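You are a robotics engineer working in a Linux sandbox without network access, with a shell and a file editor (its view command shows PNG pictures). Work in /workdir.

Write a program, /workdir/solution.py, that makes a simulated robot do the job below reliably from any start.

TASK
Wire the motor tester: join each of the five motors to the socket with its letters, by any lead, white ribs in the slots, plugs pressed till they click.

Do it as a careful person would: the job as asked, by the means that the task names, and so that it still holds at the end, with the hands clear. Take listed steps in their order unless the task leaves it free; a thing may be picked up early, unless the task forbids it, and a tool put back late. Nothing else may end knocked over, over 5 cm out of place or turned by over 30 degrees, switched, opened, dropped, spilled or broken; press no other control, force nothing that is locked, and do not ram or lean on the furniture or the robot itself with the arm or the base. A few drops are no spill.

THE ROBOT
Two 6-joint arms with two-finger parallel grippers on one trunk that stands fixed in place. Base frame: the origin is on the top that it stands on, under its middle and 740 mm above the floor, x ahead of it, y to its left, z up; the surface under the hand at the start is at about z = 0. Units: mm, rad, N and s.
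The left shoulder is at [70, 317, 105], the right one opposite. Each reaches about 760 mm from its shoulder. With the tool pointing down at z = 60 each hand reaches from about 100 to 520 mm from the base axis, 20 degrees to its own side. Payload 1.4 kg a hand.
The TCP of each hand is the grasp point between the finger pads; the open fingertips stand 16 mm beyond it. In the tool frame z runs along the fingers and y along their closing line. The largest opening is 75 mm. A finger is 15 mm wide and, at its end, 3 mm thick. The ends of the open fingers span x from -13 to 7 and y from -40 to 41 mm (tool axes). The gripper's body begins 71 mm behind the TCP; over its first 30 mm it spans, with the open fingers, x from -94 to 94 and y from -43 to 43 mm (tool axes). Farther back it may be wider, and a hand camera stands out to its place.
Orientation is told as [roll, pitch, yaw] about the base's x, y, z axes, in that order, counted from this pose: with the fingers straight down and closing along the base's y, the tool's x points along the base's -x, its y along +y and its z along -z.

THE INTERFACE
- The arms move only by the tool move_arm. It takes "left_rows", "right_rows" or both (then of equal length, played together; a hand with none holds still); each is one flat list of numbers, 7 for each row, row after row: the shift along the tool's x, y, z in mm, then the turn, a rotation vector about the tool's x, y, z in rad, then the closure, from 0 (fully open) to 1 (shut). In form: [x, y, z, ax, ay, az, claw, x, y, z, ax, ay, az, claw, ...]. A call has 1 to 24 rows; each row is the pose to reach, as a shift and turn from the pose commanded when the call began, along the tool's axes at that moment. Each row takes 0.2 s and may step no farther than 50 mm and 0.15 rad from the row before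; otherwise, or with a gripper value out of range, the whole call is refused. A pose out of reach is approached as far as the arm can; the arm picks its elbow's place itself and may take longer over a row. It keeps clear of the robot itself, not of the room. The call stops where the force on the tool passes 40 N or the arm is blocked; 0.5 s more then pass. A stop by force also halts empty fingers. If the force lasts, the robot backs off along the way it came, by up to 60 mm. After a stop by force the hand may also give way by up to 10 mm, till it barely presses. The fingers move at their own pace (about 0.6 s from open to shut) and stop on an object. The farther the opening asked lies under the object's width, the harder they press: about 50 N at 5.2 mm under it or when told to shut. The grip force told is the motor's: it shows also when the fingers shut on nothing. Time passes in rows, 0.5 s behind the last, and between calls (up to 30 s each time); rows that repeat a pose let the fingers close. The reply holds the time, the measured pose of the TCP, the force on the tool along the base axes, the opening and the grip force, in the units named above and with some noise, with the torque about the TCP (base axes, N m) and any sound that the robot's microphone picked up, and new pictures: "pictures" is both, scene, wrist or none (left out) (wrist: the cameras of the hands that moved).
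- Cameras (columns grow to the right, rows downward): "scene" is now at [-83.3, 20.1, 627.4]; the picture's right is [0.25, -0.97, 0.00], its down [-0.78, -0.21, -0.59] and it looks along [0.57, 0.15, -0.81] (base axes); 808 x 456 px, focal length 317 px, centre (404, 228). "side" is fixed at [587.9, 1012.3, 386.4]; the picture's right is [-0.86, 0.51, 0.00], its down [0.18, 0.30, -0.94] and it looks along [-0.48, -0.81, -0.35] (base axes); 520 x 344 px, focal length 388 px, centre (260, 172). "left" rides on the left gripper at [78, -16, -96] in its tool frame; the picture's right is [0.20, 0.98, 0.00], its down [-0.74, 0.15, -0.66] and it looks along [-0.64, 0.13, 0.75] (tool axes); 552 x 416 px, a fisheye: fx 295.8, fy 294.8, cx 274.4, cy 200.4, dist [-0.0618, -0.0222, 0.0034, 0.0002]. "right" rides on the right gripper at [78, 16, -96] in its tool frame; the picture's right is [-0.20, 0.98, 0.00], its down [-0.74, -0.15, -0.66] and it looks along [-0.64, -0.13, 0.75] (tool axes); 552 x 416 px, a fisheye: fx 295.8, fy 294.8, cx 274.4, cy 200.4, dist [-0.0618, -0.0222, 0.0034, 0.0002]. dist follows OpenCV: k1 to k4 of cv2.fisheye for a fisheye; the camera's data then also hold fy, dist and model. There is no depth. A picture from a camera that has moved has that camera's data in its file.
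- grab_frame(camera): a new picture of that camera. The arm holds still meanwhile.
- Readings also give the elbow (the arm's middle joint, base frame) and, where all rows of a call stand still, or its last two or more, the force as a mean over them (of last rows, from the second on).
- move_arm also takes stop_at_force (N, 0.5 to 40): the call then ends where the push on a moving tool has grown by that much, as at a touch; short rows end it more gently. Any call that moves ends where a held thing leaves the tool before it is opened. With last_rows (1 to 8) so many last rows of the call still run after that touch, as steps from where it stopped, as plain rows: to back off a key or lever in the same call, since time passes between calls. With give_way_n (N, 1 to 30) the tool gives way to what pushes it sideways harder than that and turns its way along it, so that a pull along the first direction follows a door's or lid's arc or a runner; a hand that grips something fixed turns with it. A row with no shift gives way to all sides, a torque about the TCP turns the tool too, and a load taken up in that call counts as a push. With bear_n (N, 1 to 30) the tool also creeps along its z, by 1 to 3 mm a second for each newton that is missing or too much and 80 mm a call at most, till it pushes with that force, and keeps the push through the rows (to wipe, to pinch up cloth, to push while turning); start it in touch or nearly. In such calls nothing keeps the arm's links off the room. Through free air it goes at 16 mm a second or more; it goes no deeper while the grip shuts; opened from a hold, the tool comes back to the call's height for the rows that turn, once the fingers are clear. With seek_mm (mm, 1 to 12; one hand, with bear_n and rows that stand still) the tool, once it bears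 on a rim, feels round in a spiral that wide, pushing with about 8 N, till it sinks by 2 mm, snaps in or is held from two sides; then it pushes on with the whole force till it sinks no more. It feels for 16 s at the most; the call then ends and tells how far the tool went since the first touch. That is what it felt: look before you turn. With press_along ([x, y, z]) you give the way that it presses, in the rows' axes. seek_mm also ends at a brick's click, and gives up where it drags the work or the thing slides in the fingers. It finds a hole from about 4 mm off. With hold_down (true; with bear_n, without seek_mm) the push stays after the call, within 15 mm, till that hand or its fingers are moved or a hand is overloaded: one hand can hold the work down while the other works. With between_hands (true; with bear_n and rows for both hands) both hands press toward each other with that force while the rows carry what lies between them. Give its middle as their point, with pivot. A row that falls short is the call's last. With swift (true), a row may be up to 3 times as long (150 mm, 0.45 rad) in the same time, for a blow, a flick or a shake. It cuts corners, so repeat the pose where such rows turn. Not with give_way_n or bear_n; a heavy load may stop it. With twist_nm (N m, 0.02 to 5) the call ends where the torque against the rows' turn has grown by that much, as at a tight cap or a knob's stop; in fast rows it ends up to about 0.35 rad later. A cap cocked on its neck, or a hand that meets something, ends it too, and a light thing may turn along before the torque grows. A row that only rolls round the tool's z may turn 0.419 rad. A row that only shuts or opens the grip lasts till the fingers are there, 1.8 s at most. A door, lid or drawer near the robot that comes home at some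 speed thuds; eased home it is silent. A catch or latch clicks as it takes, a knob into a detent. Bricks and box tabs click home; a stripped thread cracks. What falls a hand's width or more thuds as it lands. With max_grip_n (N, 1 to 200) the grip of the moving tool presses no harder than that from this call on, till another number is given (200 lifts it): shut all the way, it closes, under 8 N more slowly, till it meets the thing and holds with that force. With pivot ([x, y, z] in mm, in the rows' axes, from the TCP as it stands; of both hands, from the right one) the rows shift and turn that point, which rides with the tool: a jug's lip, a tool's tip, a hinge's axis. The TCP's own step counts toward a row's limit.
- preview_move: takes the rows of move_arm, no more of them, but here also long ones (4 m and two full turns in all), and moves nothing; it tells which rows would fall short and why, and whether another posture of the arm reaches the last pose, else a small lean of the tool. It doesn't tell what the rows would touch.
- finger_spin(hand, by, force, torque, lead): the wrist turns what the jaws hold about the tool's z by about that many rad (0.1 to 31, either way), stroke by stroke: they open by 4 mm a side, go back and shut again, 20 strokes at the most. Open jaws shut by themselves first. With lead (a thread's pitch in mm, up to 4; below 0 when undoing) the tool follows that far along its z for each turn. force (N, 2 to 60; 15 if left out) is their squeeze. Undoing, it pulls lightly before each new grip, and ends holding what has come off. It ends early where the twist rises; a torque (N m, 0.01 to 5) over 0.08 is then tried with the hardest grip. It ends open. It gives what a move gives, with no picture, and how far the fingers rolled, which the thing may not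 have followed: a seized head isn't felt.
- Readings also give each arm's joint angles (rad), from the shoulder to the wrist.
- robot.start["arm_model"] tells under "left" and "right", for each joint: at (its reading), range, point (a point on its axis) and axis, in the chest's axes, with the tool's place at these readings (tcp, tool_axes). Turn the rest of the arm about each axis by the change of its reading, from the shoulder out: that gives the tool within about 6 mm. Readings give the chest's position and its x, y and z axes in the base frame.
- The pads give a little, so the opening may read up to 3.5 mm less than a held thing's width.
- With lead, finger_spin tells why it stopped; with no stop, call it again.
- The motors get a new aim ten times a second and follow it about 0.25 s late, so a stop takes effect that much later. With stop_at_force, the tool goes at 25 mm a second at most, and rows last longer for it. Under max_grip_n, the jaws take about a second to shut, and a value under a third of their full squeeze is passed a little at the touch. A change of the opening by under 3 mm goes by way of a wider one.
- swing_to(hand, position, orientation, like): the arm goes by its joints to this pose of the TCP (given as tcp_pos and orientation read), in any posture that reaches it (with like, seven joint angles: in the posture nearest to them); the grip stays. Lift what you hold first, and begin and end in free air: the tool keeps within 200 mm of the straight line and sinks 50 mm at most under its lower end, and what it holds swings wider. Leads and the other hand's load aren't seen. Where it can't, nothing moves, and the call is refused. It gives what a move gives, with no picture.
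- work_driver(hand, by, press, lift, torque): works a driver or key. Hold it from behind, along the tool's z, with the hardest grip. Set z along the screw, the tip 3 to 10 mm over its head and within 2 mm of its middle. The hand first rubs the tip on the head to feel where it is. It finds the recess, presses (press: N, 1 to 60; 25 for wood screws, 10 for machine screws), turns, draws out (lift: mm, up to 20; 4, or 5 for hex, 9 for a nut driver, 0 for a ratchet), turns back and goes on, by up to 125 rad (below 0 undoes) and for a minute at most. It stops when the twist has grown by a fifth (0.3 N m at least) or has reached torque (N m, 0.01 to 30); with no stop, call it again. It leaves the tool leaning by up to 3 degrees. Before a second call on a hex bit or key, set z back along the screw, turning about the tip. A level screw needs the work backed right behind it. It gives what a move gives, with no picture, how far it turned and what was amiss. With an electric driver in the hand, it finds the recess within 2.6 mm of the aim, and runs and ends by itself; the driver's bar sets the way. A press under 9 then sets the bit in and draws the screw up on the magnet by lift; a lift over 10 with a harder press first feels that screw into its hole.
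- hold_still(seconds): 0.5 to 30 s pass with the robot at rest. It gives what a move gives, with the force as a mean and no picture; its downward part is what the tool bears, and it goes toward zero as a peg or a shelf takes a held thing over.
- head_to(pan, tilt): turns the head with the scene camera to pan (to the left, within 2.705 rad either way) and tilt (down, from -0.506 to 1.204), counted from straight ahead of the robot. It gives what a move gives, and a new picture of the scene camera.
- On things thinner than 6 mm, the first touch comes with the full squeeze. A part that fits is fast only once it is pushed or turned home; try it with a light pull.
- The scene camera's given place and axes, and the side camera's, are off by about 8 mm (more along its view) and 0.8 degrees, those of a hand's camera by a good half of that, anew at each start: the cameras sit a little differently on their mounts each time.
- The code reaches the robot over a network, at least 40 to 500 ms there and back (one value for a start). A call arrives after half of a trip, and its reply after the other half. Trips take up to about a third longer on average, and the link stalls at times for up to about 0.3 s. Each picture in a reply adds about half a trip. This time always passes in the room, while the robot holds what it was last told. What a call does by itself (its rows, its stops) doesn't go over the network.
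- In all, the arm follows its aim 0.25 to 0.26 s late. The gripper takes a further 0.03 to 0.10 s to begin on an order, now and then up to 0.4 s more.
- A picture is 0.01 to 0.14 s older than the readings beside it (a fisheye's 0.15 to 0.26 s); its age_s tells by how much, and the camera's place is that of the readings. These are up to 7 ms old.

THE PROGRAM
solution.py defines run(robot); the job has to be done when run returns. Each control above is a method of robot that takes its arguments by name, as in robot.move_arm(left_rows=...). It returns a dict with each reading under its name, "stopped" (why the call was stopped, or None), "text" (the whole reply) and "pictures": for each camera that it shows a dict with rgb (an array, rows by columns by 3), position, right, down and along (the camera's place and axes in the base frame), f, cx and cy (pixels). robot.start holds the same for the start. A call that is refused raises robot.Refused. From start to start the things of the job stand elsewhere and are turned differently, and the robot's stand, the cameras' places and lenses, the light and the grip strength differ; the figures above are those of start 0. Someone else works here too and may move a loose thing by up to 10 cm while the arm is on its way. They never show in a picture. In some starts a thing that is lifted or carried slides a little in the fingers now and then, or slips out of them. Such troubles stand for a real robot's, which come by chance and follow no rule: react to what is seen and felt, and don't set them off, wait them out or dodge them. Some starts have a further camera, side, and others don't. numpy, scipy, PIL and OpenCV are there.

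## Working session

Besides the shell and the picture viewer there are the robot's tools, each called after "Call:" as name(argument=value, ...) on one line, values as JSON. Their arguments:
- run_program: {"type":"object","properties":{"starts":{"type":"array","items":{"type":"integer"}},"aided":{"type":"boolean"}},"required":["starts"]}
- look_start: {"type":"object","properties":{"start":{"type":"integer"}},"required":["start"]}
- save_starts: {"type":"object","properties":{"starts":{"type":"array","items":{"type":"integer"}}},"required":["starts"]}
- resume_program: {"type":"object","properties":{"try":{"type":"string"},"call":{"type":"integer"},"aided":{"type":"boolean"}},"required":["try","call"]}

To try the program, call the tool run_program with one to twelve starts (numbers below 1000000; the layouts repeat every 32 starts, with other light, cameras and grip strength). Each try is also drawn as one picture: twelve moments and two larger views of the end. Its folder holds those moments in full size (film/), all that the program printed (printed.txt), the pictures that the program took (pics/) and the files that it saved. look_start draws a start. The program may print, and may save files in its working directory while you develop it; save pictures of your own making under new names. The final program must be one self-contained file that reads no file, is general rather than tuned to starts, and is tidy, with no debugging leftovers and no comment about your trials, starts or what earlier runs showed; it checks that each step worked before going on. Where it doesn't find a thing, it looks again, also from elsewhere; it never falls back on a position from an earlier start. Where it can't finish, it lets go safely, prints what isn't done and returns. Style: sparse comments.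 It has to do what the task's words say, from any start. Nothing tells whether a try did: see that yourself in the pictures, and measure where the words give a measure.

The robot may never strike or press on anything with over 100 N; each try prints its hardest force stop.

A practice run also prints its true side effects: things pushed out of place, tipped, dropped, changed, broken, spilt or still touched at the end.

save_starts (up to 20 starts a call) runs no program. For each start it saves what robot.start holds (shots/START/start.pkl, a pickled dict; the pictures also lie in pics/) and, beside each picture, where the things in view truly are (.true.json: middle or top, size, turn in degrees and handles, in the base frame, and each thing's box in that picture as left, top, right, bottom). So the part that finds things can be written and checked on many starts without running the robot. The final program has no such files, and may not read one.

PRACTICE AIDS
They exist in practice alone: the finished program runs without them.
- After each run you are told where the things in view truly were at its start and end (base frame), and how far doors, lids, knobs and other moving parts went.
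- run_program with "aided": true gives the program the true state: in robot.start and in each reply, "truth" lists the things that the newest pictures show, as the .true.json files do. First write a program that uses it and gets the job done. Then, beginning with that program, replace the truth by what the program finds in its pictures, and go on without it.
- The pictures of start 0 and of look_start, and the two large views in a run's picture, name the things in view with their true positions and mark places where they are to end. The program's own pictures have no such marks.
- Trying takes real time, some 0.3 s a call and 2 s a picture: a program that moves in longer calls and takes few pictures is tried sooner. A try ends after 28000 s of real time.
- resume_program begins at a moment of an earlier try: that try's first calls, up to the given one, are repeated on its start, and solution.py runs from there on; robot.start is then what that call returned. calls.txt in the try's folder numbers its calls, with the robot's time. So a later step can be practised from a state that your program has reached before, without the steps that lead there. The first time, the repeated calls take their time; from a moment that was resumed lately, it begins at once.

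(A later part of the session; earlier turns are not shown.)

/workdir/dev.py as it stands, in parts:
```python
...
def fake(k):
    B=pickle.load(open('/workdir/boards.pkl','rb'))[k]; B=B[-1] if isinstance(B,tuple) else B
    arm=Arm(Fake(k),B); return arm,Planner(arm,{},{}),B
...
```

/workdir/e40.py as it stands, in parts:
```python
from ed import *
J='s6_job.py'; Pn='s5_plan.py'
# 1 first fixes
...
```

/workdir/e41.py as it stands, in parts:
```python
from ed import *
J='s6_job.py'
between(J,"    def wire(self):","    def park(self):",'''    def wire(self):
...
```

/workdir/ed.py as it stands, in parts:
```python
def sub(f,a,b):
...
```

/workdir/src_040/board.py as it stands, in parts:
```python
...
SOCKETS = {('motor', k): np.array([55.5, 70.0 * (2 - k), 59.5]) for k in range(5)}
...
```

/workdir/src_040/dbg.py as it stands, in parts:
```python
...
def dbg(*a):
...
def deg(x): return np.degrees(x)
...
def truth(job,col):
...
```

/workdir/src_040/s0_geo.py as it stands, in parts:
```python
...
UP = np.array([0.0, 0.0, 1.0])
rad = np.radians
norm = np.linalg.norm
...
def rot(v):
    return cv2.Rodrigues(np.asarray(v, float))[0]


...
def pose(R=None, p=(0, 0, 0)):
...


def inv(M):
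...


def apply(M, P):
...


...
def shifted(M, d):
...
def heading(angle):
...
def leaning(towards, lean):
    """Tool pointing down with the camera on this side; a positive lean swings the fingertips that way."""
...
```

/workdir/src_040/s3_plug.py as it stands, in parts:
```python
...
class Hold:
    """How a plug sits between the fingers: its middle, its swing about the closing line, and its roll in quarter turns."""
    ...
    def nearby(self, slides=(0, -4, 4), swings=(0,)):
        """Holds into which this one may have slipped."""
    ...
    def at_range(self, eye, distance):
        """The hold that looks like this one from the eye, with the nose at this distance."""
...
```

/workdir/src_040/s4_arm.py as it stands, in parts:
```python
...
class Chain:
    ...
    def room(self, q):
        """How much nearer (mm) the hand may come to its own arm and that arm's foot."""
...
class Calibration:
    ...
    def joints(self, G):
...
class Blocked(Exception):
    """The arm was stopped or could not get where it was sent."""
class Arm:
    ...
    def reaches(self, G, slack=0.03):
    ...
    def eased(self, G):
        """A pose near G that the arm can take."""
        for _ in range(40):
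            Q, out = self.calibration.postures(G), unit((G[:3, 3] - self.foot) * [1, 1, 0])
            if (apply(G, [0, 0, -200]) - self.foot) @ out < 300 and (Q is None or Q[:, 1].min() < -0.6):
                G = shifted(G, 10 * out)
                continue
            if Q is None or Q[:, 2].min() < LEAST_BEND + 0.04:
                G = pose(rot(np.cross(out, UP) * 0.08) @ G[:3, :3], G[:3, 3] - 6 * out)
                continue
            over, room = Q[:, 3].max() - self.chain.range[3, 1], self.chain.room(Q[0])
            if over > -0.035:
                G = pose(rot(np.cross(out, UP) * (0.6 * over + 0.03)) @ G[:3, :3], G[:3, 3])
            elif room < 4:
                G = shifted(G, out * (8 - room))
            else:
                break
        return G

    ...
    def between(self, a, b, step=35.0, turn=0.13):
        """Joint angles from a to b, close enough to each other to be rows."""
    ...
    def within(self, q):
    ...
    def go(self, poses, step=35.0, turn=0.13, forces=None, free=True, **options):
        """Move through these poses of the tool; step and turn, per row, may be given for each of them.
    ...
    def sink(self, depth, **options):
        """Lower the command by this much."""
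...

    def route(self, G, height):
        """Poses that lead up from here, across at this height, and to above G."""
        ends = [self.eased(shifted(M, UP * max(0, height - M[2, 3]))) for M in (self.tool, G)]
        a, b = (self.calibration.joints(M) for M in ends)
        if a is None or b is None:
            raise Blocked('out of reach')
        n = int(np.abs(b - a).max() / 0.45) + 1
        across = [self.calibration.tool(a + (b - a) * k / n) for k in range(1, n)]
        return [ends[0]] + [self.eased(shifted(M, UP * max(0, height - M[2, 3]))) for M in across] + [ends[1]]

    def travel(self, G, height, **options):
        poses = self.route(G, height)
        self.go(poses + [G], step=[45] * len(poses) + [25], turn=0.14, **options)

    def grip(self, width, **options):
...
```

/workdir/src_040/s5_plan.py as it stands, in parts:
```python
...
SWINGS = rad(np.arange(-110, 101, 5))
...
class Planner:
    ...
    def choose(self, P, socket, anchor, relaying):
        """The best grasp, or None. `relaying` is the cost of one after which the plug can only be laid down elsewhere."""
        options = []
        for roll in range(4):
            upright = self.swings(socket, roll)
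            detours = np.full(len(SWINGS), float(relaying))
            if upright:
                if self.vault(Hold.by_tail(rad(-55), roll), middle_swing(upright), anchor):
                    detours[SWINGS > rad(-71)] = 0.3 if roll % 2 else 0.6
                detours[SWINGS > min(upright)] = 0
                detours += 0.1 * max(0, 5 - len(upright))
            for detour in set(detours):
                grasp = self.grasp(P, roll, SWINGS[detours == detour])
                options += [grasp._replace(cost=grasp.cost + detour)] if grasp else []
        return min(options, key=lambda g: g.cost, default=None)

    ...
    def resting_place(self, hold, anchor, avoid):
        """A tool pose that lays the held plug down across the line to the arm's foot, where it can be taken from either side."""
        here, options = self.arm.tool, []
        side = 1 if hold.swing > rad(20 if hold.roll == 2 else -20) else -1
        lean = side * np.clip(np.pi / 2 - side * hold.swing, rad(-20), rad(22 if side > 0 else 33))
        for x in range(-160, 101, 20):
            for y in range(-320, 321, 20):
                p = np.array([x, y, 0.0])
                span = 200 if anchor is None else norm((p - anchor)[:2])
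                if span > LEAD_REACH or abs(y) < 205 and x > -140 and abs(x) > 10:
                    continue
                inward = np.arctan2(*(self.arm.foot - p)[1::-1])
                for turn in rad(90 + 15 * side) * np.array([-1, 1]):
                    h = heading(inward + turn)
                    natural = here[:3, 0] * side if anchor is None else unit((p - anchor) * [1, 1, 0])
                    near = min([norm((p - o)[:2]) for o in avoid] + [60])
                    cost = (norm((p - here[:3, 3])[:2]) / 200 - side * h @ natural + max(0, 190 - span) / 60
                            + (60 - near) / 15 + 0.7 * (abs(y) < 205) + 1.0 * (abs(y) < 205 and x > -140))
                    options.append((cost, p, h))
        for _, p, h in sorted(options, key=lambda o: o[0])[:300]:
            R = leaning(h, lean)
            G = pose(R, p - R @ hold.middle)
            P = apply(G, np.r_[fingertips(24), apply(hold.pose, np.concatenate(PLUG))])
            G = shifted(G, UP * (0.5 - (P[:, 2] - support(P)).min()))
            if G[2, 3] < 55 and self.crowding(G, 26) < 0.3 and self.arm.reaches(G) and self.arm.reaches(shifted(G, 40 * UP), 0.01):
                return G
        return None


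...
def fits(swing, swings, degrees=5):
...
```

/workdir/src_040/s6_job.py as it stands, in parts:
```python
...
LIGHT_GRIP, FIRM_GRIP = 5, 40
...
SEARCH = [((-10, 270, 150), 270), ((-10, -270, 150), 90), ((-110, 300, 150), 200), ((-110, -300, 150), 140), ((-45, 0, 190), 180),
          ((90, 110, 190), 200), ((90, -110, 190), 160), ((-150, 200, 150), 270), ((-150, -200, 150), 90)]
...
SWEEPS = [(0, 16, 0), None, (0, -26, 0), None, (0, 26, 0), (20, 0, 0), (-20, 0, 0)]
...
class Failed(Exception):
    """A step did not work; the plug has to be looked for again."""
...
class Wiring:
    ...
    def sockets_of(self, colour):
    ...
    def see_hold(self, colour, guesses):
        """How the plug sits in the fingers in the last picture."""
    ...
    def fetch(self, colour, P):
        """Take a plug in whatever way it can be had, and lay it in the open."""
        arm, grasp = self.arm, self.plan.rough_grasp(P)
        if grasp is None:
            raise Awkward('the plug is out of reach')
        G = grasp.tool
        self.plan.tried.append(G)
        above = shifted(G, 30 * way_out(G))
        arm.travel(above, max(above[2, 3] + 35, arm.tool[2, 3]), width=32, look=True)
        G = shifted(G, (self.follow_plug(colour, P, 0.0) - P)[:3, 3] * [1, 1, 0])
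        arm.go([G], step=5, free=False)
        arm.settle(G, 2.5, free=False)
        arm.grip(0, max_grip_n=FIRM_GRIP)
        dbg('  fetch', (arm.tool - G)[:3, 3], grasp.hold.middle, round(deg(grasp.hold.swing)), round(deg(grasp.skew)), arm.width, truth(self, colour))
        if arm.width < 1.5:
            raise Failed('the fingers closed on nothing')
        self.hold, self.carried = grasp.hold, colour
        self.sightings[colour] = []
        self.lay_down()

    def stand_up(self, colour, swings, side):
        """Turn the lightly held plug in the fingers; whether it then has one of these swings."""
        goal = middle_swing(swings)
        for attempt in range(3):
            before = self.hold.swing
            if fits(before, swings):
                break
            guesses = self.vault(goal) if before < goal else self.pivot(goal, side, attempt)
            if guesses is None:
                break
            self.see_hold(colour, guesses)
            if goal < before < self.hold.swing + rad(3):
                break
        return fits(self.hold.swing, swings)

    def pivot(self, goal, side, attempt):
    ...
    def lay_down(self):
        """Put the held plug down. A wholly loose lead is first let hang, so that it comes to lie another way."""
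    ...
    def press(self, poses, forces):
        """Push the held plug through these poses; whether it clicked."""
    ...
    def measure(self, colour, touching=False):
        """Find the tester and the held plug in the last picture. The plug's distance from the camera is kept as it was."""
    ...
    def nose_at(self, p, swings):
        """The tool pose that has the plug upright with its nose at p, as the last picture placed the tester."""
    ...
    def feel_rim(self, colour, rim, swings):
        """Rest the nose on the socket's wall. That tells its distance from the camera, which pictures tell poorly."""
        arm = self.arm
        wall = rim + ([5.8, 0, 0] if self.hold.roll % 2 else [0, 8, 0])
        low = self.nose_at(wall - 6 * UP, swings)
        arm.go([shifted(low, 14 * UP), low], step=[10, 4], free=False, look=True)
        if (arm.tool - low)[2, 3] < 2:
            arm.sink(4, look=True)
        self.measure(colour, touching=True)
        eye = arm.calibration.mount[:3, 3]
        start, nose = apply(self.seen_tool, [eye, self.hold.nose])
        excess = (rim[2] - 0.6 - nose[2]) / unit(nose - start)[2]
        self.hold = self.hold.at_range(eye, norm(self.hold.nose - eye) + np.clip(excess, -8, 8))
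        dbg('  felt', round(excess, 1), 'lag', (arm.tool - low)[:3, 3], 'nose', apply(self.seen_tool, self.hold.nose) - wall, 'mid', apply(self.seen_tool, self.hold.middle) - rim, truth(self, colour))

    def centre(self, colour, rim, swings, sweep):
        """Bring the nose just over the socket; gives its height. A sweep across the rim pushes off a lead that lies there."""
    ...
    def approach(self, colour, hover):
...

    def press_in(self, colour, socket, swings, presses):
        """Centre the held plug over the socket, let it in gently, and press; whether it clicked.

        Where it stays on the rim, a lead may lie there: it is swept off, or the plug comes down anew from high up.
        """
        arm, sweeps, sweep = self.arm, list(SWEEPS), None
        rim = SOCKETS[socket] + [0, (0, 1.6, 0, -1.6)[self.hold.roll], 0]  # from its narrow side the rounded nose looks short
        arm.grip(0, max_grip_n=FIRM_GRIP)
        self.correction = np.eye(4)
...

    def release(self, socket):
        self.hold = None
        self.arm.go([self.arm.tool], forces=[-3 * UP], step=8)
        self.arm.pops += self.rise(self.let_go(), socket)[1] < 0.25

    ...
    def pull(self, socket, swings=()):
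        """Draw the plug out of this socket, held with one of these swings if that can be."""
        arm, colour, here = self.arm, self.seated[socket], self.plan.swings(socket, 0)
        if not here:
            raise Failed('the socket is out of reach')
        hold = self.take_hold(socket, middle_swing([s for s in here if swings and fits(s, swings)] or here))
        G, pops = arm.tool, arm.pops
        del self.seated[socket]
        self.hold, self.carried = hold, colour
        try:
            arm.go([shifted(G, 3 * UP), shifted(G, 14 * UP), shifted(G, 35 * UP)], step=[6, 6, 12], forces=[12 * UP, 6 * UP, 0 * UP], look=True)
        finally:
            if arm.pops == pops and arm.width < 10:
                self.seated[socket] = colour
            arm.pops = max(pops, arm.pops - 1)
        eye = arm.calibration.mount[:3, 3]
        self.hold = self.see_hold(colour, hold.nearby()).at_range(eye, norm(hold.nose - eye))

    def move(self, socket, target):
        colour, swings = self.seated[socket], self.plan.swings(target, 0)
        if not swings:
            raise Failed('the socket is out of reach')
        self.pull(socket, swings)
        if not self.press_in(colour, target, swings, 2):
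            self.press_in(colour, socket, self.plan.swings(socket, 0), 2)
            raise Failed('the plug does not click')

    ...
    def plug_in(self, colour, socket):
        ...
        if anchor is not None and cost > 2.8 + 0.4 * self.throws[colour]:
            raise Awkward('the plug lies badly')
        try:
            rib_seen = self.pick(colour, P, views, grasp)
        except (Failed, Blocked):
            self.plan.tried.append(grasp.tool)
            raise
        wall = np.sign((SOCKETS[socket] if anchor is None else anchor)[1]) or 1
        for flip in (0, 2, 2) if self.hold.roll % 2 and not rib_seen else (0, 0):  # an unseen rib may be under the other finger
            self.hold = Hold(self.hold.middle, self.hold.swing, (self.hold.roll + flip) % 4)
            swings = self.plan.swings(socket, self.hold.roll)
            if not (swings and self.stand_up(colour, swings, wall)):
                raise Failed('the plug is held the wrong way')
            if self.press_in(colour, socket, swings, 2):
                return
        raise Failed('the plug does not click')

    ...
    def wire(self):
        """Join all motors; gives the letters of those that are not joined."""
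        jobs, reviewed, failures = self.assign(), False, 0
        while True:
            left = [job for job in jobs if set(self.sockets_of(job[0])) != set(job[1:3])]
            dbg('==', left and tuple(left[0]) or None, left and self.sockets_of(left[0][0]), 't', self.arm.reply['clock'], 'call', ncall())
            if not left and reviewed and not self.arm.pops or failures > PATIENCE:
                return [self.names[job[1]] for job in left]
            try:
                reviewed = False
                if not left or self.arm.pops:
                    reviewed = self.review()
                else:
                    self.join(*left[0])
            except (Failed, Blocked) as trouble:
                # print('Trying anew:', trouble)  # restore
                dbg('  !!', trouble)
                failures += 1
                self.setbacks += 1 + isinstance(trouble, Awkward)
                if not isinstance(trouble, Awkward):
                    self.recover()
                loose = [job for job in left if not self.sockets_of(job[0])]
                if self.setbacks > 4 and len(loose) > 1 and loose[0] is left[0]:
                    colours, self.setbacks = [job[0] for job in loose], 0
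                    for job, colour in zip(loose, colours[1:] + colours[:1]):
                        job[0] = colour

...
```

```bash
cd /workdir && cat > t92.py <<'EOF'
from dev import *
np.set_printoptions(precision=2)
arm,plan,B=fake(5)
print(arm.chain.range)
arm.q=np.array([762,-228,2269,1403,1819,-726])/1000
G=arm.tool; print(G, arm.foot)
for dz in (0,25,50,70,100,120):
    M=shifted(G,dz*UP); E=arm.eased(M); q=arm.calibration.joints(E); print(dz,arm.calibration.joints(M),'|',E[:3,3],E[:3,2],q, q is not None and norm(q-arm.within(q)), q is not None and arm.chain.room(q))
EOF
python3 t92.py; ./X 040 92 1274 1500 | grep -v "^ *go\|fix\|creep" | head -50
```

```text
[[-2.58  3.02]
 [-1.54  2.06]
 [ 0.03  3.05]
 [-1.54  1.54]
 [ 0.03  3.11]
 [-2.06  2.06]]
[[ -0.02   1.    -0.03 -67.23]
 [  0.93   0.03   0.38 -57.55]
 [  0.38  -0.02  -0.93  96.77]
 [  0.     0.     0.     1.  ]] [-191.74  -31.81    0.  ]
0 [ 0.76 -0.23  2.27  1.4   1.82 -0.73] | [-67.23 -57.55  96.77] [-0.03  0.38 -0.93] [ 0.76 -0.23  2.27  1.4   1.82 -0.73] 0.0 19.39372563995829
25 [ 0.76 -0.25  2.18  1.51  1.82 -0.73] | [-67.23 -57.55 121.77] [-0.01  0.37 -0.93] [ 0.77 -0.26  2.19  1.5   1.83 -0.71] 0.0 25.190412797634423
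50 [ 0.76 -0.25  2.09  1.61  1.82 -0.73] | [-67.23 -57.55 146.77] [ 0.3   0.31 -0.9 ] [ 0.96 -0.47  2.21  1.5   2.01 -0.48] 0.0 23.959422984624183
70 [ 0.76 -0.25  2.01  1.69  1.82 -0.73] | [-57.43 -59.57 166.77] [ 0.6   0.25 -0.76] [ 1.18 -0.6   2.26  1.49  2.28 -0.2 ] 0.0 6.413344496739029
100 [ 0.76 -0.24  1.88  1.81  1.82 -0.73] | [ 20.57 -75.7  196.77] [0.98 0.17 0.13] [ 1.1  -0.6   3.14 -1.42  2.83 -1.7 ] 0.08616650502288126 8.029937990759024
120 [ 0.76 -0.22  1.79  1.88  1.82 -0.73] | [ 15.69 -74.69 216.77] [0.91 0.18 0.37] [ 1.09  0.23  3.13 -2.77  2.68 -2.09] 1.2422047953770827 6.068018546830544
== ('yellow', ('motor', 0), ('box', 2), 1) [] t 1274.3 call 404
plug [-195.5 -229.9 6.2] nose [-0.1 1 0] rib [0 -0 1] 0.87 [(0.5)] <[-195 -230 6] y-173 t90> <[-151 -224 6] y-173 t90> # 182
plug [-151.5 -225 5.9] nose [-0.1 1 0] rib [0 -0 1] 0.87 [(0.5)] <[-195 -230 6] y-173 t90> <[-151 -224 6] y-173 t90> # 183
grasp 0.59 90 0 True
near [-195.3 -229.8 5.8] [-0.1 1 -0] [0 0 1] 0.94 gap -0.7 <[-195 -230 6] y-173 t90> <[-151 -224 6] y-173 t90> # 184
near [-194.8 -230.9 6] [-0.1 1 0] [-0 -0 1] 0.98 gap -0.4 <[-195 -230 6] y-173 t90> <[-151 -224 6] y-173 t90> # 185
down [-0.4 -0.2 0.7] [16.3 -0 10.3] 90 axis [0 0 -1] [0.8, -3.8, 3.1] <[-195 -230 6] y-173 t90> <[-151 -224 6] y-173 t90>
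skew 0
held [16.7 0.3 11.2] 90 0 0.97 <[-196 -230 43] y-173 t89> <[-151 -224 6] y-173 t90> T[18 -2 11] # 186
pivot 0 [63 191.2 33.2] [0 -1 0] goal 2 [0, 0] expect [-2.4 0.3 20] 2
first 5 [1.9 5.4 1.2] <[66 172 39] y0 t23> <[42 -108 46] y134 t71> T[5 -1 25]
push 7.5 [1.3 1.6 1.9] <[66 171 40] y1 t17> <[42 -108 46] y134 t71>
wall 0 [2.3 5.4 2.2] [0.5 -1 -0.5] <[66 173 37] y0 t27> <[42 -108 46] y134 t71>
tamp [1.2 9.4 -2.5] T[1 -1 22]
held [5.4 0.1 19.4] 29 0 0.96 <[38 211 56] y-2 t52> <[43 -108 47] y134 t74> T[7 -0 23] # 187
throw [-85 258 145] [-85 258 145]
held [5.2 0.3 19.9] 29 0 0.92 <[63 146 93] y-89 t11> <[3 278 6] y-30 t90> T[3 1 23] # 188
held [5.1 0.5 19.7] 28 0 0.92 <[60 148 79] y-90 t11> <[3 278 6] y-30 t90> T[3 1 22] # 189
felt 4.1 lag [0.8 0 7.7] nose [4.4 0.3 -0.6] mid [5.5 8.3 15.4] <[60 148 79] y-90 t11> <[3 278 6] y-30 t90>
held [3.2 0.7 23] 30 0 0.94 <[55 144 81] y-89 t12> <[3 278 6] y-30 t90> T[3 1 23] # 190
miss [-1.6 4.8 1.8] None
held [2.8 0.6 23.6] 31 0 0.93 <[55 140 82] y-90 t12> <[3 278 6] y-31 t90> T[3 1 23] # 191
miss [-1.3 0.4 2.9] None
held [2.7 0.7 23.7] 31 0 0.94 <[57 138 80] y-89 t11> <[3 278 6] y-31 t90> T[3 0 24] # 192
miss [0.2 -1 1.4] None
light 3.1 [0.4, 2.1, 3.9]
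pressed False [-2.9 0.5 -12.5] [-0.8, -0.3, 17.5] <[57 140 70] y-90 t11> <[3 278 6] y-31 t90>
held [2.6 0.6 23.7] 31 0 0.94 <[62 141 99] y-90 t10> <[3 278 6] y-31 t90> T[3 -1 24] # 193
held [2.7 0.7 23.6] 31 0 0.94 <[58 147 79] y-90 t11> <[3 278 6] y-31 t90> T[2 -1 23] # 194
felt 0.0 lag [1.3 0 5] nose [1.4 -0.6 -0.6] mid [3.4 7.4 15.3] <[58 147 79] y-90 t11> <[3 278 6] y-31 t90>
held [2.8 0.5 23.5] 31 0 0.95 <[55 145 80] y-89 t12> <[3 278 6] y-31 t90> T[3 1 24] # 195
miss [-1.9 5.3 1.4] None
held [2.8 0.5 23.5] 31 0 0.94 <[56 140 82] y-89 t11> <[3 278 6] y-31 t90> T[3 1 24] # 196
miss [-1.1 0.4 3] None
held [2.7 0.6 23.5] 31 0 0.94 <[57 139 83] y-90 t11> <[3 278 6] y-31 t90> T[3 0 23] # 197
miss [0.3 -0.2 4] None
light 3.8 [0.2, 1.2, 4.7]
pressed False [-3.9 0.1 -12] [1.2, -0.5, 18.3] <[57 140 70] y-90 t11> <[3 279 6] y-31 t90>
held [3 0.3 23.6] 32 0 0.92 <[59 140 97] y-90 t10> <[3 279 6] y-31 t90> T[2 -1 23] # 198
held [2.2 0.7 24.3] 31 0 0.95 <[58 148 79] y-90 t11> <[3 279 6] y-31 t90> T[2 -0 23] # 199
felt 0.3 lag [1 0 5] nose [1.1 0.2 -0.6] mid [3.1 8.1 15.3] <[58 148 79] y-90 t11> <[3 279 6] y-31 t90>
held [2.6 0.4 23.6] 30 0 0.94 <[56 142 80] y-89 t11> <[5 283 6] y-30 t90> T[3 0 24] # 200
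miss [-0.5 2.6 1.4] (0, 16, 0)
held [2.6 0.5 23.8] 31 0 0.94 <[56 141 81] y-90 t11> <[5 283 6] y-30 t90> T[3 1 23] # 201
miss [-0.3 1.1 1.9] (0, 16, 0)
light 3.0 [1.3, 0.1, 3.6]
pressed False [-3.3 0.1 -13.2] [-0.9, 0.3, 16.7] <[57 140 70] y-90 t10> <[5 283 6] y-30 t90>
throw [-85 255 145] [-85 255 145]
held [2.6 0.4 23.9] 30 0 0.95 <[57 141 96] y-89 t10> <[12 294 6] y-13 t89> T[3 0 24] # 202
held [2.7 0.4 23.6] 30 0 0.95 <[58 146 79] y-90 t10> <[12 294 6] y-13 t89> T[2 -0 23] # 203
```

```bash
cd /workdir && ./X 040 92 451 517 | grep -v "^ *go\|fix\|creep" | cut -c1-150 | head -20; python3 at.py 040 92:451 92:517 92:586 2>&1 | tail -3; cat at.py
```

```text
== ('green', ('motor', 1), ('box', 0), 1) [] t 451.4 call 151
plug [146.6 238.3 6.6] nose [1 0.1 0] rib [0 -0 -1] 0.92 [0.0] <[137 208 6] y-112 t90> <[146 238 8] y-86 t95> # 60
plug [137.3 209.2 6.8] nose [0.9 -0.4 -0.1] rib [-0.1 0.1 -1] 0.91 [0.0] <[137 208 6] y-112 t90> <[146 238 8] y-86 t95> # 61
plug [145.3 238.6 7.2] nose [1 0 0] rib [0 -0.1 -1] 0.91 [0.0, 0.0] <[137 208 6] y-112 t90> <[146 238 8] y-86 t95> # 62
plug [146 238.2 6.8] nose [1 0.1 0.1] rib [0.1 -0 -1] 0.91 [0.0, 0.0, 0.0] <[137 208 6] y-112 t90> <[146 238 8] y-86 t95> # 63
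plug [137.7 208.8 6.3] nose [0.9 -0.4 -0.1] rib [-0 0 -1] 0.93 [0.0] <[137 208 6] y-112 t90> <[146 238 8] y-86 t95> # 64
plug [146.7 238.7 6.4] nose [1 0.1 -0] rib [-0 -0 -1] 0.92 [0.0] <[137 208 6] y-112 t90> <[146 238 8] y-86 t95> # 65
plug [137.2 209 6.6] nose [0.9 -0.4 -0] rib [-0 0.1 -1] 0.93 [0.0, 0.0] <[137 208 6] y-112 t90> <[146 238 8] y-86 t95> # 66
plug [137.8 208.4 6.1] nose [0.9 -0.4 -0] rib [-0 0.1 -1] 0.92 [0.0, 0.0, 0.0] <[137 208 6] y-112 t90> <[146 238 8] y-86 t95> # 67
grasp 2.31 -60 0 True
near [136.4 208.8 6.9] [0.9 -0.3 -0.1] [-0.1 0.1 -1] 0.92 gap -0.1 <[137 208 6] y-112 t90> <[146 238 8] y-86 t95> # 68
near [138.4 206.9 6.7] [0.9 -0.3 -0.1] [-0.1 0 -1] 0.91 gap -0.0 <[137 208 6] y-112 t90> <[146 238 8] y-86 t95> # 69
down [-0.6 0.7 10.6] [-13 -0 18.6] -60 axis [0.4 -0.2 -0.9] [-2.8, 0.2, 6.8] <[138 208 6] y-112 t89> <[148 238 6] y-85 t90>
skew -10
!! something is in the way of the hand
== ('green', ('motor', 1), ('box', 0), 1) [] t 517.0 call 167
plug [148.5 239.4 6.3] nose [1 0.1 0] rib [0 -0 -1] 0.91 [0.0] <[138 208 6] y-112 t90> <[148 238 8] y-85 t95> # 70
plug [137.7 209 6.6] nose [0.9 -0.4 -0.1] rib [-0.1 0.1 -1] 0.93 [0.0] <[138 208 6] y-112 t90> <[148 238 8] y-85 t95> # 71
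plug [147.3 239.1 7.4] nose [1 0.1 0] rib [0 0 -1] 0.91 [0.0, 0.0] <[138 208 6] y-112 t90> <[148 238 8] y-85 t95> # 72
plug [148.5 238.4 6.1] nose [1 0.1 0.1] rib [0.1 -0 -1] 0.91 [0.0, 0.0, 0.0] <[138 208 6] y-112 t90> <[148 238 8] y-85 t95> # 73
from dev import *
# at.py RUN start:time[:k] ... -> whole wrist pictures, the k-th snap at or after that time
ims=[]; cache={}
for a in sys.argv[2:]:
    s,t,*k=a.split(':'); R=cache.setdefault(s,None) or records(sys.argv[1],int(s)); cache[s]=R
    i=next(i for i,d in enumerate(R) if d['clock']>=float(t))+int((k or [0])[0]); d=R[i]
    im=cv2.imread(d['pic']); im=(255*(im/255.)**.75).astype(np.uint8); cv2.putText(im,f"{s} #{i} t{d['clock']:.0f} {d['text']}",(4,16),0,.55,(0,0,255),2); ims.append(im[:340])
mosaic(ims,3 if len(ims)>4 else 2)
```

```bash
cd /workdir && python3 at.py 040 92:451:0 92:451:4 92:451:9 92:517:9
```

```text
(no output)
```

View /workdir/v/a.png

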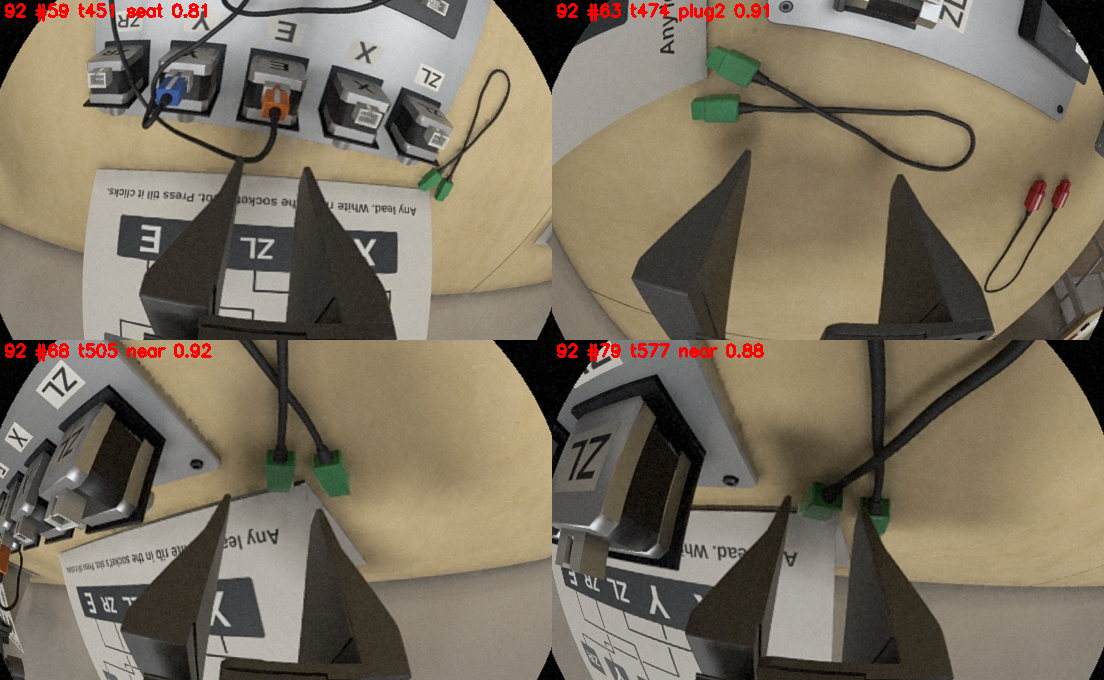

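```bash
cd /workdir && python3 t89.py 039 040 | cut -c1-900 | sed 's/np.float64//g' | head -12; python3 t81.py 040 | cut -c1-170 | tail -32
```

```text
lost 12 of 214 [('039:39', 478, 'B', 1, [12.0, 12.0], 65), ('039:48', 501, 'B', 1, [18.0, 12.0], 85), ('039:52', 132, 'B', 1, [14.0, 12.0], 80), ('039:58', 253, 'B', 0, [15.0, 12.0], 95), ('039:60', 229, '', 0, [13.0, 17.0], 75), ('039:63', 193, '', 0, [20.0, 9.0], 100), ('039:63', 429, '', 0, [11.0, 18.0], 65), ('039:63', 937, '', 0, [16.0, 14.0], 95), ('040:66', 802, 'B', 1, [16.0, 16.0], 70), ('040:68', 601, 'B', 1, [15.0, 11.0], 85), ('040:69', 257, '', 0, [16.0, 11.0], 90), ('040:92', 760, 'B', 1, [16.0, 16.0], 70)]
r0 30 72 n 19 lost 1 x0 12.0 zlag [-6.1 -4.4 -2.5] tilt [10. 14. 21.] x [-6. -5. -2.] s [ 2.  6. 16.]
r0 72 82 n 15 lost 1 x0 15.0 zlag [-7.4 -3.9 -2. ] tilt [ 7. 11. 14.] x [-6. -4. -2.] s [ 0.  6. 11.]
r0 82 92 n 41 lost 1 x0 16.0 zlag [-6.5 -4.3 -2.1] tilt [ 6. 10. 16.] x [-5. -3. -0.] s [ 0.  7. 14.]
r0 92 120 n 34 lost 3 x0 17.0 zlag [-6.  -4.1 -0.9] tilt [ 8. 12. 18.] x [-6. -3. -1.] s [-1.  6. 14.]
odd 30 72 n 31 lost 3 x0 13.0 zlag [-7.4 -5.2 -3.7] tilt [18. 23. 31.] x [-10.  -8.  -6.] s [-3.  4. 16.]
odd 72 82 n 33 lost 1 x0 14.0 zlag [-7.6 -5.5 -3.5] tilt [20. 24. 28.] x [-11.  -9.  -6.] s [-2.  7. 25.]
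odd 82 92 n 27 lost 2 x0 15.0 zlag [-5.7 -5.  -3.1] tilt [15. 23. 30.] x [-11.  -9.  -5.] s [-1.  6. 16.]
039:32 405  1 r 0 [12.8 19.8] 65 F 7.8 e [-0.9 -1.2 -2.6] (array([ 63., 171.,  31.]), 15) [-5.8 21.2] 16
039:32 662 B 1 r 1 [15.2 12.1] 85 F 17.6 e [ 0.4 18.3 -3.3] (array([ 64., 177.,  36.]), 79) [ 5.3 20. ] 30
039:32 929 B -1 r 3 [14.5 14.1] 75 F 6.3 e [-1.3 -0.8 -5.5] (array([  61., -173.,   30.]), 24) [-10.4  19.5] 27
039:46 223  -1 r 0 [16.3 10.5] 95 F 4.2 e [-5.4 -0.8 -8.4] (array([  59., -171.,   31.]), 16) [-6.3 21.1] 17
45@134  r0 w15.8 s-54/-58 c-12,20/-9,18 at-78,50 L21 g2 | e-5,-2 P-80,0,49t35 | e4,-0 P-66,1,53t1 || s-4/1 c3,23/2,22 m0.78 #16
65@131  r0 w15.8 s-59/-61 c-13,18/-9,17 at-80,50 L21 g2 | e-6,-1 P-82,0,48t39 | e5,2 P-66,1,53t1 || s0/0 c3,23/3,23 m0.83 #16
75@247  r1 w12.1 s-55/-61 c-10,18/-12,19 at-79,50 L21 g2 | e-6,1 P-81,0,47t39 | e7,-0 P-67,1,51t4 || s3/7 c5,23/5,24 m0.78 #32
75@735  r3 w12.2 s-56/-61 c-11,19/-10,19 at-80,100 L21 g2 | e-7,1 P-84,-1,49t38 | e6,-0 P-68,3,55t2 || s-7/1 c1,23/4,21 m0.86 #119
75@912  r3 w12.2 s-55/-60 c-12,20/-11,20 at-80,0 L21 g2 | e-5,-0 P-82,1,48t38 | e5,1 P-68,-1,52t1 || s0/-1 c2,25/3,24 m0.89 #150
90@990  r0 w15.8 s-57/-60 c-13,12/-13,12 at-82,-50 L21 g2 | e-5,-0 P-80,0,48t38 | e-2,0 P-68,-2,52t12 || s-13/-11 c-3,16/-3,16 m0.93 #145
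92@1200 r0 w15.8 s-56/-60 c-13,13/-15,14 at-82,100 L21 g2 | e-4,1 P-77,1,47t43 | e1,-1 P-66,0,49t4 || s-3/-2 c-1,17/-2,20 m0.89 #171
```

```bash
cd /workdir && cat > t93.py <<'EOF'
from dev import *
np.set_printoptions(precision=2)
rng=np.random.default_rng(0)
for k in (5,2):
    arm,plan,B=fake(k); n=bad=0; worst=[]
    goals=[arm.eased(pose(leaning(heading(rad(a)),0),p)) for p,a in SEARCH]
    def ok(G):
        q=arm.calibration.joints(G); return q is not None and norm(q-arm.within(q))<=0.1 and G[2,2]<-0.45
    t=time.process_time()
    while n<350:
        a=rng.uniform(-1.9,1.9); r=rng.choice([rng.uniform(90,200),rng.uniform(200,520)]); p=arm.foot+r*heading(a)+UP*rng.uniform(15,110)
        G=pose(leaning(heading(rng.uniform(0,6.28)),rng.uniform(-.7,.7)),p)
        if not arm.reaches(G,0.0): continue
        n+=1; arm.q=arm.calibration.joints(G)
        for h in (195,310):
            try: R=arm.route(goals[n%9],h); good=all(ok(M) for M in R)
            except Blocked: good=False
            if not good: bad+=1; worst.append((h,round(r),round(deg(np.arccos(-G[2,2])))))
    print(k,n,bad,worst[:14],round(time.process_time()-t))
EOF
python3 t93.py
```

```text
5 350 56 [(310, 195, 40), (310, 205, 34), (310, 151, 26), (310, 186, 33), (195, 136, 23), (310, 136, 23), (310, 169, 27), (310, 122, 23), (310, 138, 39), (310, 177, 33), (310, 183, 35), (310, 144, 13), (310, 139, 32), (310, 161, 18)] 64
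2 350 43 [(310, 194, 30), (310, 187, 39), (310, 161, 37), (310, 137, 39), (195, 144, 31), (310, 144, 31), (310, 139, 39), (310, 127, 8), (310, 226, 40), (310, 146, 29), (310, 108, 19), (310, 150, 17), (195, 151, 26), (310, 151, 26)] 54
```

```bash
cd /workdir && cat > e42.py <<'EOF'
from ed import *
J='s6_job.py'; Pn='s5_plan.py'; A='s4_arm.py'
sub(A,"""                G = pose(rot(np.cross(out, UP) * (0.6 * over + 0.03)) @ G[:3, :3], G[:3, 3])
""","""                outward, sideways = min(0.6 * over + 0.03, 0.15), np.cross(UP, G[:3, 2]) @ out
                G = pose(rot(outward * (np.cross(out, UP) + 4 * sideways * out)) @ G[:3, :3], G[:3, 3])
""")
sub(A,"""            if (apply(G, [0, 0, -200]) - self.foot) @ out < 300 and (Q is None or Q[:, 1].min() < -0.6):
""","""            wrist = (apply(G, [0, 0, -200]) - self.foot) @ out
            if wrist < 40 or wrist < 300 and (Q is None or Q[:, 1].min() < -0.6):
""")
EOF
python3 e42.py; python3 t93.py; python3 t92.py | tail -6
```

```text
5 350 2 [(195, 186, 26), (310, 186, 26)] 63
2 350 1 [(310, 215, 30)] 52
0 [ 0.76 -0.23  2.27  1.4   1.82 -0.73] | [-67.23 -57.55  96.77] [-0.03  0.38 -0.93] [ 0.76 -0.23  2.27  1.4   1.82 -0.73] 0.0 19.39372563995829
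25 [ 0.76 -0.25  2.18  1.51  1.82 -0.73] | [-67.23 -57.55 121.77] [-0.02  0.36 -0.93] [ 0.76 -0.27  2.19  1.5   1.81 -0.74] 0.0 25.574838639973706
50 [ 0.76 -0.25  2.09  1.61  1.82 -0.73] | [-67.23 -57.55 146.77] [ 0.12  0.13 -0.98] [ 0.69 -0.5   2.14  1.5   1.75 -0.82] 0.0 32.09833717656642
70 [ 0.76 -0.25  2.01  1.69  1.82 -0.73] | [-57.43 -59.57 166.77] [ 0.22  0.04 -0.98] [ 0.64 -0.58  2.09  1.48  1.73 -0.87] 0.0 47.83478208211514
100 [ 0.76 -0.24  1.88  1.81  1.82 -0.73] | [-37.85 -63.62 196.77] [ 0.3  -0.02 -0.95] [ 0.58 -0.57  1.97  1.47  1.72 -0.93] 0.0 78.82942263049028
120 [ 0.76 -0.22  1.79  1.88  1.82 -0.73] | [-37.85 -63.62 216.77] [ 0.36 -0.05 -0.93] [ 0.6  -0.6   1.91  1.5   1.74 -0.92] 0.0 86.84637149909065
```

```bash
cd /workdir && cat > e43.py <<'EOF'
from ed import *
J='s6_job.py'; Pn='s5_plan.py'; A='s4_arm.py'
between(A,"    def route(self, G, height):","    def travel(",'''    def lifted(self, G, height):
        """Joint angles that have the tool about over G, at this height at least."""
        q = self.calibration.joints(self.eased(shifted(G, UP * max(0, height - G[2, 3]))))
        if q is None:
            raise Blocked('out of reach')
        return self.within(q)

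    def route(self, G, height):
        """Poses that lead up from here, across at this height, and to above G."""
        a, b, tool = self.lifted(self.tool, height), self.lifted(G, height), self.calibration.tool
        n = int(np.abs(b - a).max() / 0.45) + 1
        return [tool(q) for q in [a] + [self.lifted(tool(a + (b - a) * k / n), height) for k in range(1, n)] + [b]]

''')
sub(J,"""                loose = [job for job in left if not self.sockets_of(job[0])]
""","""                loose = [job for job in left if not self.sockets_of(job[0]) and job[3] == left[0][3]]
""")
sub(J,"""        self.sightings[colour] = []
        self.lay_down()
""","""        self.sightings[colour], self.plan.tried = [], []
        self.lay_down()
""")
sub(Pn,"+ (60 - near) / 15 + 0.7 * (abs(y) < 205) + 1.0 * (abs(y) < 205 and x > -140))","+ (60 - near) / 15 + 0.7 * (abs(y) < 205) + 1.0 * (abs(y) < 205 and x > -140) + max(0, x - 20) / 80)")
sub(J,"""            if arm.pops == pops and arm.width < 10:
                self.seated[socket] = colour
""","""            if arm.pops == pops and arm.width < 10:
                self.seated[socket], self.hold = colour, None
""")
sub(J,"""        eye = arm.calibration.mount[:3, 3]
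        self.hold = self.see_hold(colour, hold.nearby()).at_range(eye, norm(hold.nose - eye))
""","""        eye = arm.calibration.mount[:3, 3]
        self.hold = self.see_hold(colour, hold.nearby()).at_range(eye, norm(hold.nose - eye))
""")
sub(J,"""            if fits(before, swings):
                break
            guesses""","""            if fits(before, swings, 3):
                break
            guesses""")
sub(J,"        return fits(self.hold.swing, swings)\n","        return fits(self.hold.swing, swings, 7)\n")
between(J,"    def press_in(self","    def release(",'''    def press_in(self, colour, socket, swings, sweeps=SWEEPS):
        """Centre the held plug over the socket, let it in gently, and press; whether it clicked.

        Where it doesn't go in, a lead may lie on the rim: that is swept off, or the plug comes down anew from high up.
        """
        arm = self.arm
        rim = SOCKETS[socket] + [0, (0, 1.6, 0, -1.6)[self.hold.roll], 0]  # from its narrow side the rounded nose looks short
        arm.grip(0, max_grip_n=FIRM_GRIP)
        self.correction = np.eye(4)
        for attempt, sweep in enumerate([None, None] + sweeps):
            if attempt != 1 and sweep is None:
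                self.approach(colour, self.nose_at(rim + 16 * UP, swings))
            self.measure(colour)
            if not fits(self.hold.swing, swings, 5 if attempt else 12):
                break
            self.feel_rim(colour, rim, swings)
            arm.sink(self.centre(colour, rim, swings, sweep) + 7, rest=1)
            depth = rim[2] - apply(inv(self.correction) @ arm.tool, self.hold.nose)[2]
            dbg('  light', round(depth, 1), arm.reply['left_contact_force'])
            if depth > 2.0 and self.press([self.nose_at(rim - d * UP, swings) for d in (7, 10)], [8, 15]):
                dbg('  pressed', True, apply(inv(self.correction) @ arm.tool, self.hold.nose) - rim, arm.reply['left_contact_force'], truth(self, colour))
                self.seated[socket] = colour
                self.release(socket)
                return True
            dbg('  pressed', False, apply(inv(self.correction) @ arm.tool, self.hold.nose) - rim, arm.reply['left_contact_force'], truth(self, colour))
            arm.go([arm.tool] + [self.nose_at(rim + height * UP, swings) for height in (4, 16)], step=8, look=True)
        return False

''')
sub(J,"""        if not self.press_in(colour, target, swings, 2):
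            self.press_in(colour, socket, self.plan.swings(socket, 0), 2)
""","""        if not self.press_in(colour, target, swings):
            self.press_in(colour, socket, self.plan.swings(socket, 0), [])
""")
between(J,"        for flip in (0, 2, 2) if","        raise Failed('the plug does not click')",'''        doubtful = self.hold.roll % 2 and not rib_seen  # an unseen rib may be under the other finger
        for flip, sweeps in [(0, []), (2, []), (2, SWEEPS[:3]), (2, SWEEPS[:3])] if doubtful else [(0, SWEEPS[:1]), (0, SWEEPS[2:])]:
            self.hold = Hold(self.hold.middle, self.hold.swing, (self.hold.roll + flip) % 4)
            swings = self.plan.swings(socket, self.hold.roll)
            if not (swings and self.stand_up(colour, swings, wall)):
                raise Failed('the plug is held the wrong way')
            if self.press_in(colour, socket, swings, sweeps):
                return
''')
sub(Pn,"detours[SWINGS > rad(-71)] = 0.3 if roll % 2 else 0.6","detours[SWINGS > rad(-71)] = -0.3 if roll % 2 else 0.6")
EOF
python3 e43.py; python3 t93.py; ./X 040 75 212 260 | grep -v "^ *go\|fix\|creep" | cut -c1-170 | head -14; ./X 040 92 899 924 | grep -v "fix\|creep" | cut -c1-170 | head -12
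```

```text
5 350 0 [] 64
2 350 1 [(310, 215, 30)] 56
== ('blue', ('motor', 3), ('box', 1), 1) [('motor', 0)] t 212.7 call 73
plug [8.6 311.3 10.2] nose [-0.6 0.8 0.2] rib [0.8 0.6 0] 0.89 [0.0] <[9 310 9] y124 t85> # 26
plug [9.6 310.2 8.2] nose [-0.5 0.8 -0] rib [0.8 0.5 0.2] 0.8 [(0.32), 0.0] <[9 310 9] y124 t85> # 27
plug [8.9 310.2 8.4] nose [-0.5 0.8 -0] rib [-0.8 -0.5 0] 0.75 [0.0, 0.0, 0.0] <[9 310 9] y124 t85> # 28
grasp 2.11 -55 1 True
near [8.3 310.1 9.2] [-0.6 0.8 -0.1] [-0.8 -0.6 0] 0.79 gap -0.1 <[9 310 9] y124 t85> # 29
near [6.9 310.4 9.2] [-0.6 0.8 -0.1] [-0.8 -0.6 0.1] 0.71 gap -0.2 <[9 310 9] y124 t85> # 30
down [0.6 -0.3 2.9] [-11.1 0 16.5] -55 axis [-0.4 0.2 -0.9] [-1.5, -2.3, 0.9] <[9 310 9] y124 t85>
skew 10
held [-10.5 -0 18.2] -55 1 0.29 <[6 309 42] y71 t88> T[-12 -2 19] # 31
vault [-79.2 50 68.5] 21 -2 goal 2
vset [-6.2 -0.2 0.6] <[-81 50 47] y0 t39> T[-13 -0 19]
vend [6.8 0.2 -0.4] <[-67 51 51] y0 t4> T[6 0 24]
held [5.1 1 22.9] 3 1 0.78 <[-74 51 91] y0 t5> T[5 0 24] # 32
== ('red', ('motor', 1), ('box', 0), 1) [('motor', 0), ('box', 0)] t 899.4 call 279
rise ('motor', 0) [0 0.4 1.3] 0.86 <[-55 100 48] y-90 t0> # 118
!! the fingers stand 1.9 mm apart
lay [3.3 293 35.7] [-0.4 0.8 0.4]
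HEARD pop call 285
laid [-1.5 -0.2 -0.5] <[-55 100 48] y-90 t0> <[-12 329 8] y-162 t75> T[25 4 40]
== ('red', ('motor', 1), ('box', 0), 1) [('box', 0), ('motor', 0)] t 924.8 call 288
rise ('box', 1) [0.4 0.2 4.2] 0.68 <[-54 50 49] y-90 t3> <[55 -70 69] y-90 t2> # 119
rise ('box', 0) [-0.1 -0.4 1.3] 0.67 <[-55 100 48] y-90 t0> <[-36 313 9] y155 t79> # 120
rise ('motor', 0) [0 0 0] 0.0 <[-55 100 48] y-90 t0> <[-36 313 9] y155 t79> # 121
rise ('box', 1) [0 -0.3 4.8] 0.73 <[-54 50 49] y-90 t3> <[55 -70 69] y-90 t2> # 122
rise ('motor', 2) [-0.2 -0.6 1.8] 0.74 <[-55 -100 49] y-91 t1> <[55 0 69] y-90 t1> # 123
```

```bash
cd /workdir && grep -h -B7 -A1 "short.*force" runs/040_start45/log.txt runs/040_start66/log.txt | grep -v "fix \|snap" | cut -c1-260; grep -c "short.*force" runs/039*/log.txt | tr '\n' ' '; grep -h "short.*force" runs/039*/log.txt | cut -c1-250
```

```text
  rise ('box', 1) [-0.2  1.  -0.7] 0.79 <[-55.  50.  49.] y-90 t1> <[ 55. -70.  70.] y-90 t2>
    go q [ 382. -103. 2062. 1154. 1666.  341.] way [   9.   54.  370. -329.    8.    8.] lag [ 1.3 18.6 12.5  0.3 13.6  3. ] err [-1.4  3.  -3.2] 
  rise ('box', 3) [-0.   0.5 -1.2] 0.85 <[-55. -50.  48.] y-91 t1> <[  55. -140.   69.] y-90 t0>
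    go q [ 397. -129. 2179. 1052. 1647.  358.] way [  1.  14.  61. -75.   0.   1.] lag [ 2.6 17.1 12.4  0.2  9.9 -0.4] err [ 0.3 -0.3 -0.3] 
  short 29.10133974129313 stopped in row 9 (left hand): the force on the tool passed its limit at 40 N (the readings are from after the stop); the commanded pose is now the measured one [-55.3 -51.3  69.1]
  !! stopped in row 9 (left hand): the force on the tool passed its limit at 40 N (the readings are from after the stop); the commanded pose is now the measured one
--
  near [183.3 227.2   6. ] [-0.4 -0.9 -0. ] [-0. -0.  1.] 0.88 gap -0.3 <[141. 241.   6.] y-22 t90> <[181. 225.   6.] y-22 t90>
    go q [-369.  757. 1152. 1159. 1526.  801.] way [-14.  55.  16. -36. -50. -55.] lag [ -2.4  17.4  14.2 -12.  -10.7  -6.1] err [-1.3  1.1  1.9] 
  near [183.4 228.6   5.6] [-0.4 -0.9 -0. ] [-0. -0.  1.] 0.94 gap -0.9 <[141. 241.   6.] y-22 t90> <[181. 225.   6.] y-22 t90>
  short 1.3814407294398228 stopped in row 1 (left hand): the force on the tool passed its limit at 40 N (the readings are from after the stop); the commanded pose is now the measured one [188.6 243.3  17.6]
  !! stopped in row 1 (left hand): the force on the tool passed its limit at 40 N (the readings are from after the stop); the commanded pose is now the measured one
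runs/039_start32/log.txt:0 runs/039_start35/log.txt:0 runs/039_start39/log.txt:0 runs/039_start40/log.txt:0 runs/039_start45/log.txt:0 runs/039_start46/log.txt:0 runs/039_start48/log.txt:0 runs/039_start50/log.txt:0 runs/039_start52/log.txt:0 runs/039_start58/log.txt:1 runs/039_start60/log.txt:0 runs/039_start63/log.txt:0   short 5.951738287834552 stopped in row 1 (left hand): the force on the tool passed its limit at 40 N (the readings are from after the stop); the commanded pose is now the measured one [ 53.5 143.1  88.5]
```

```bash
cd /workdir && grep -B14 -A6 "short.*force" runs/040_start66/log.txt | cut -c1-200 | tail -16; grep -n -B3 -A1 -i "limit\|stopp" runs/040_start66/calls.txt | cut -c1-300 | head -20
```

```text
  grasp 0.78 85 0 True
    go q [-353.  707. 1138. 1189. 1573.  853.] way [ 3. 92. -3. -6.  7.  3.] lag [ 3.6 13.6 -0.4 -5.6  5.7  9.8] err [ 1.3  1.5 -0.1] 
   fix None None call 272
  near [183.3 227.2   6. ] [-0.4 -0.9 -0. ] [-0. -0.  1.] 0.88 gap -0.3 <[141. 241.   6.] y-22 t90> <[181. 225.   6.] y-22 t90>
      snap 117
    go q [-369.  757. 1152. 1159. 1526.  801.] way [-14.  55.  16. -36. -50. -55.] lag [ -2.4  17.4  14.2 -12.  -10.7  -6.1] err [-1.3  1.1  1.9] 
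   fix None None call 273
  near [183.4 228.6   5.6] [-0.4 -0.9 -0. ] [-0. -0.  1.] 0.94 gap -0.9 <[141. 241.   6.] y-22 t90> <[181. 225.   6.] y-22 t90>
      snap 118
  short 1.3814407294398228 stopped in row 1 (left hand): the force on the tool passed its limit at 40 N (the readings are from after the stop); the commanded pose is now the measured one [188.6 243.3 
  !! stopped in row 1 (left hand): the force on the tool passed its limit at 40 N (the readings are from after the stop); the commanded pose is now the measured one
    go q [-373.  632. 1132. 1222. 1514.  784.] way [  -5. -122.   15.   27.   -8.   -5.] lag [ -1.9 -17.   16.    2.5  -5.3  -1.8] err [ 0.4 -0.4 -1.9] 
   fix None None call 277
== ('green', ('motor', 0), ('box', 2), 1) [] t 735.1 call 277
    go q [ -103.   268.  1701.  1044.  1596. -1442.] way [  -9.  115.  325. -283.  -21.   -8.] lag [-2.8  6.4 16.3 -9.9 -5.2 -1.6] err [ 0.3 -0.3 -3.4] 
   fix 3 [-0.3  1.4  0.1  0.1 -0.1  0. ] call 279
```

```bash
cd /workdir && sed -n 272,278p runs/040_start66/calls.txt | cut -c1-260; python3 at.py 040 66:713:0 66:713:2 66:713:3 66:736:0
```

```text
272 727.5 s move_arm
273 729.3 s move_arm
274 730.6 s move_arm
275 731.5 s swing_to
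276 733.0 s move_arm
277 735.1 s move_arm
278 740.8 s move_arm
```

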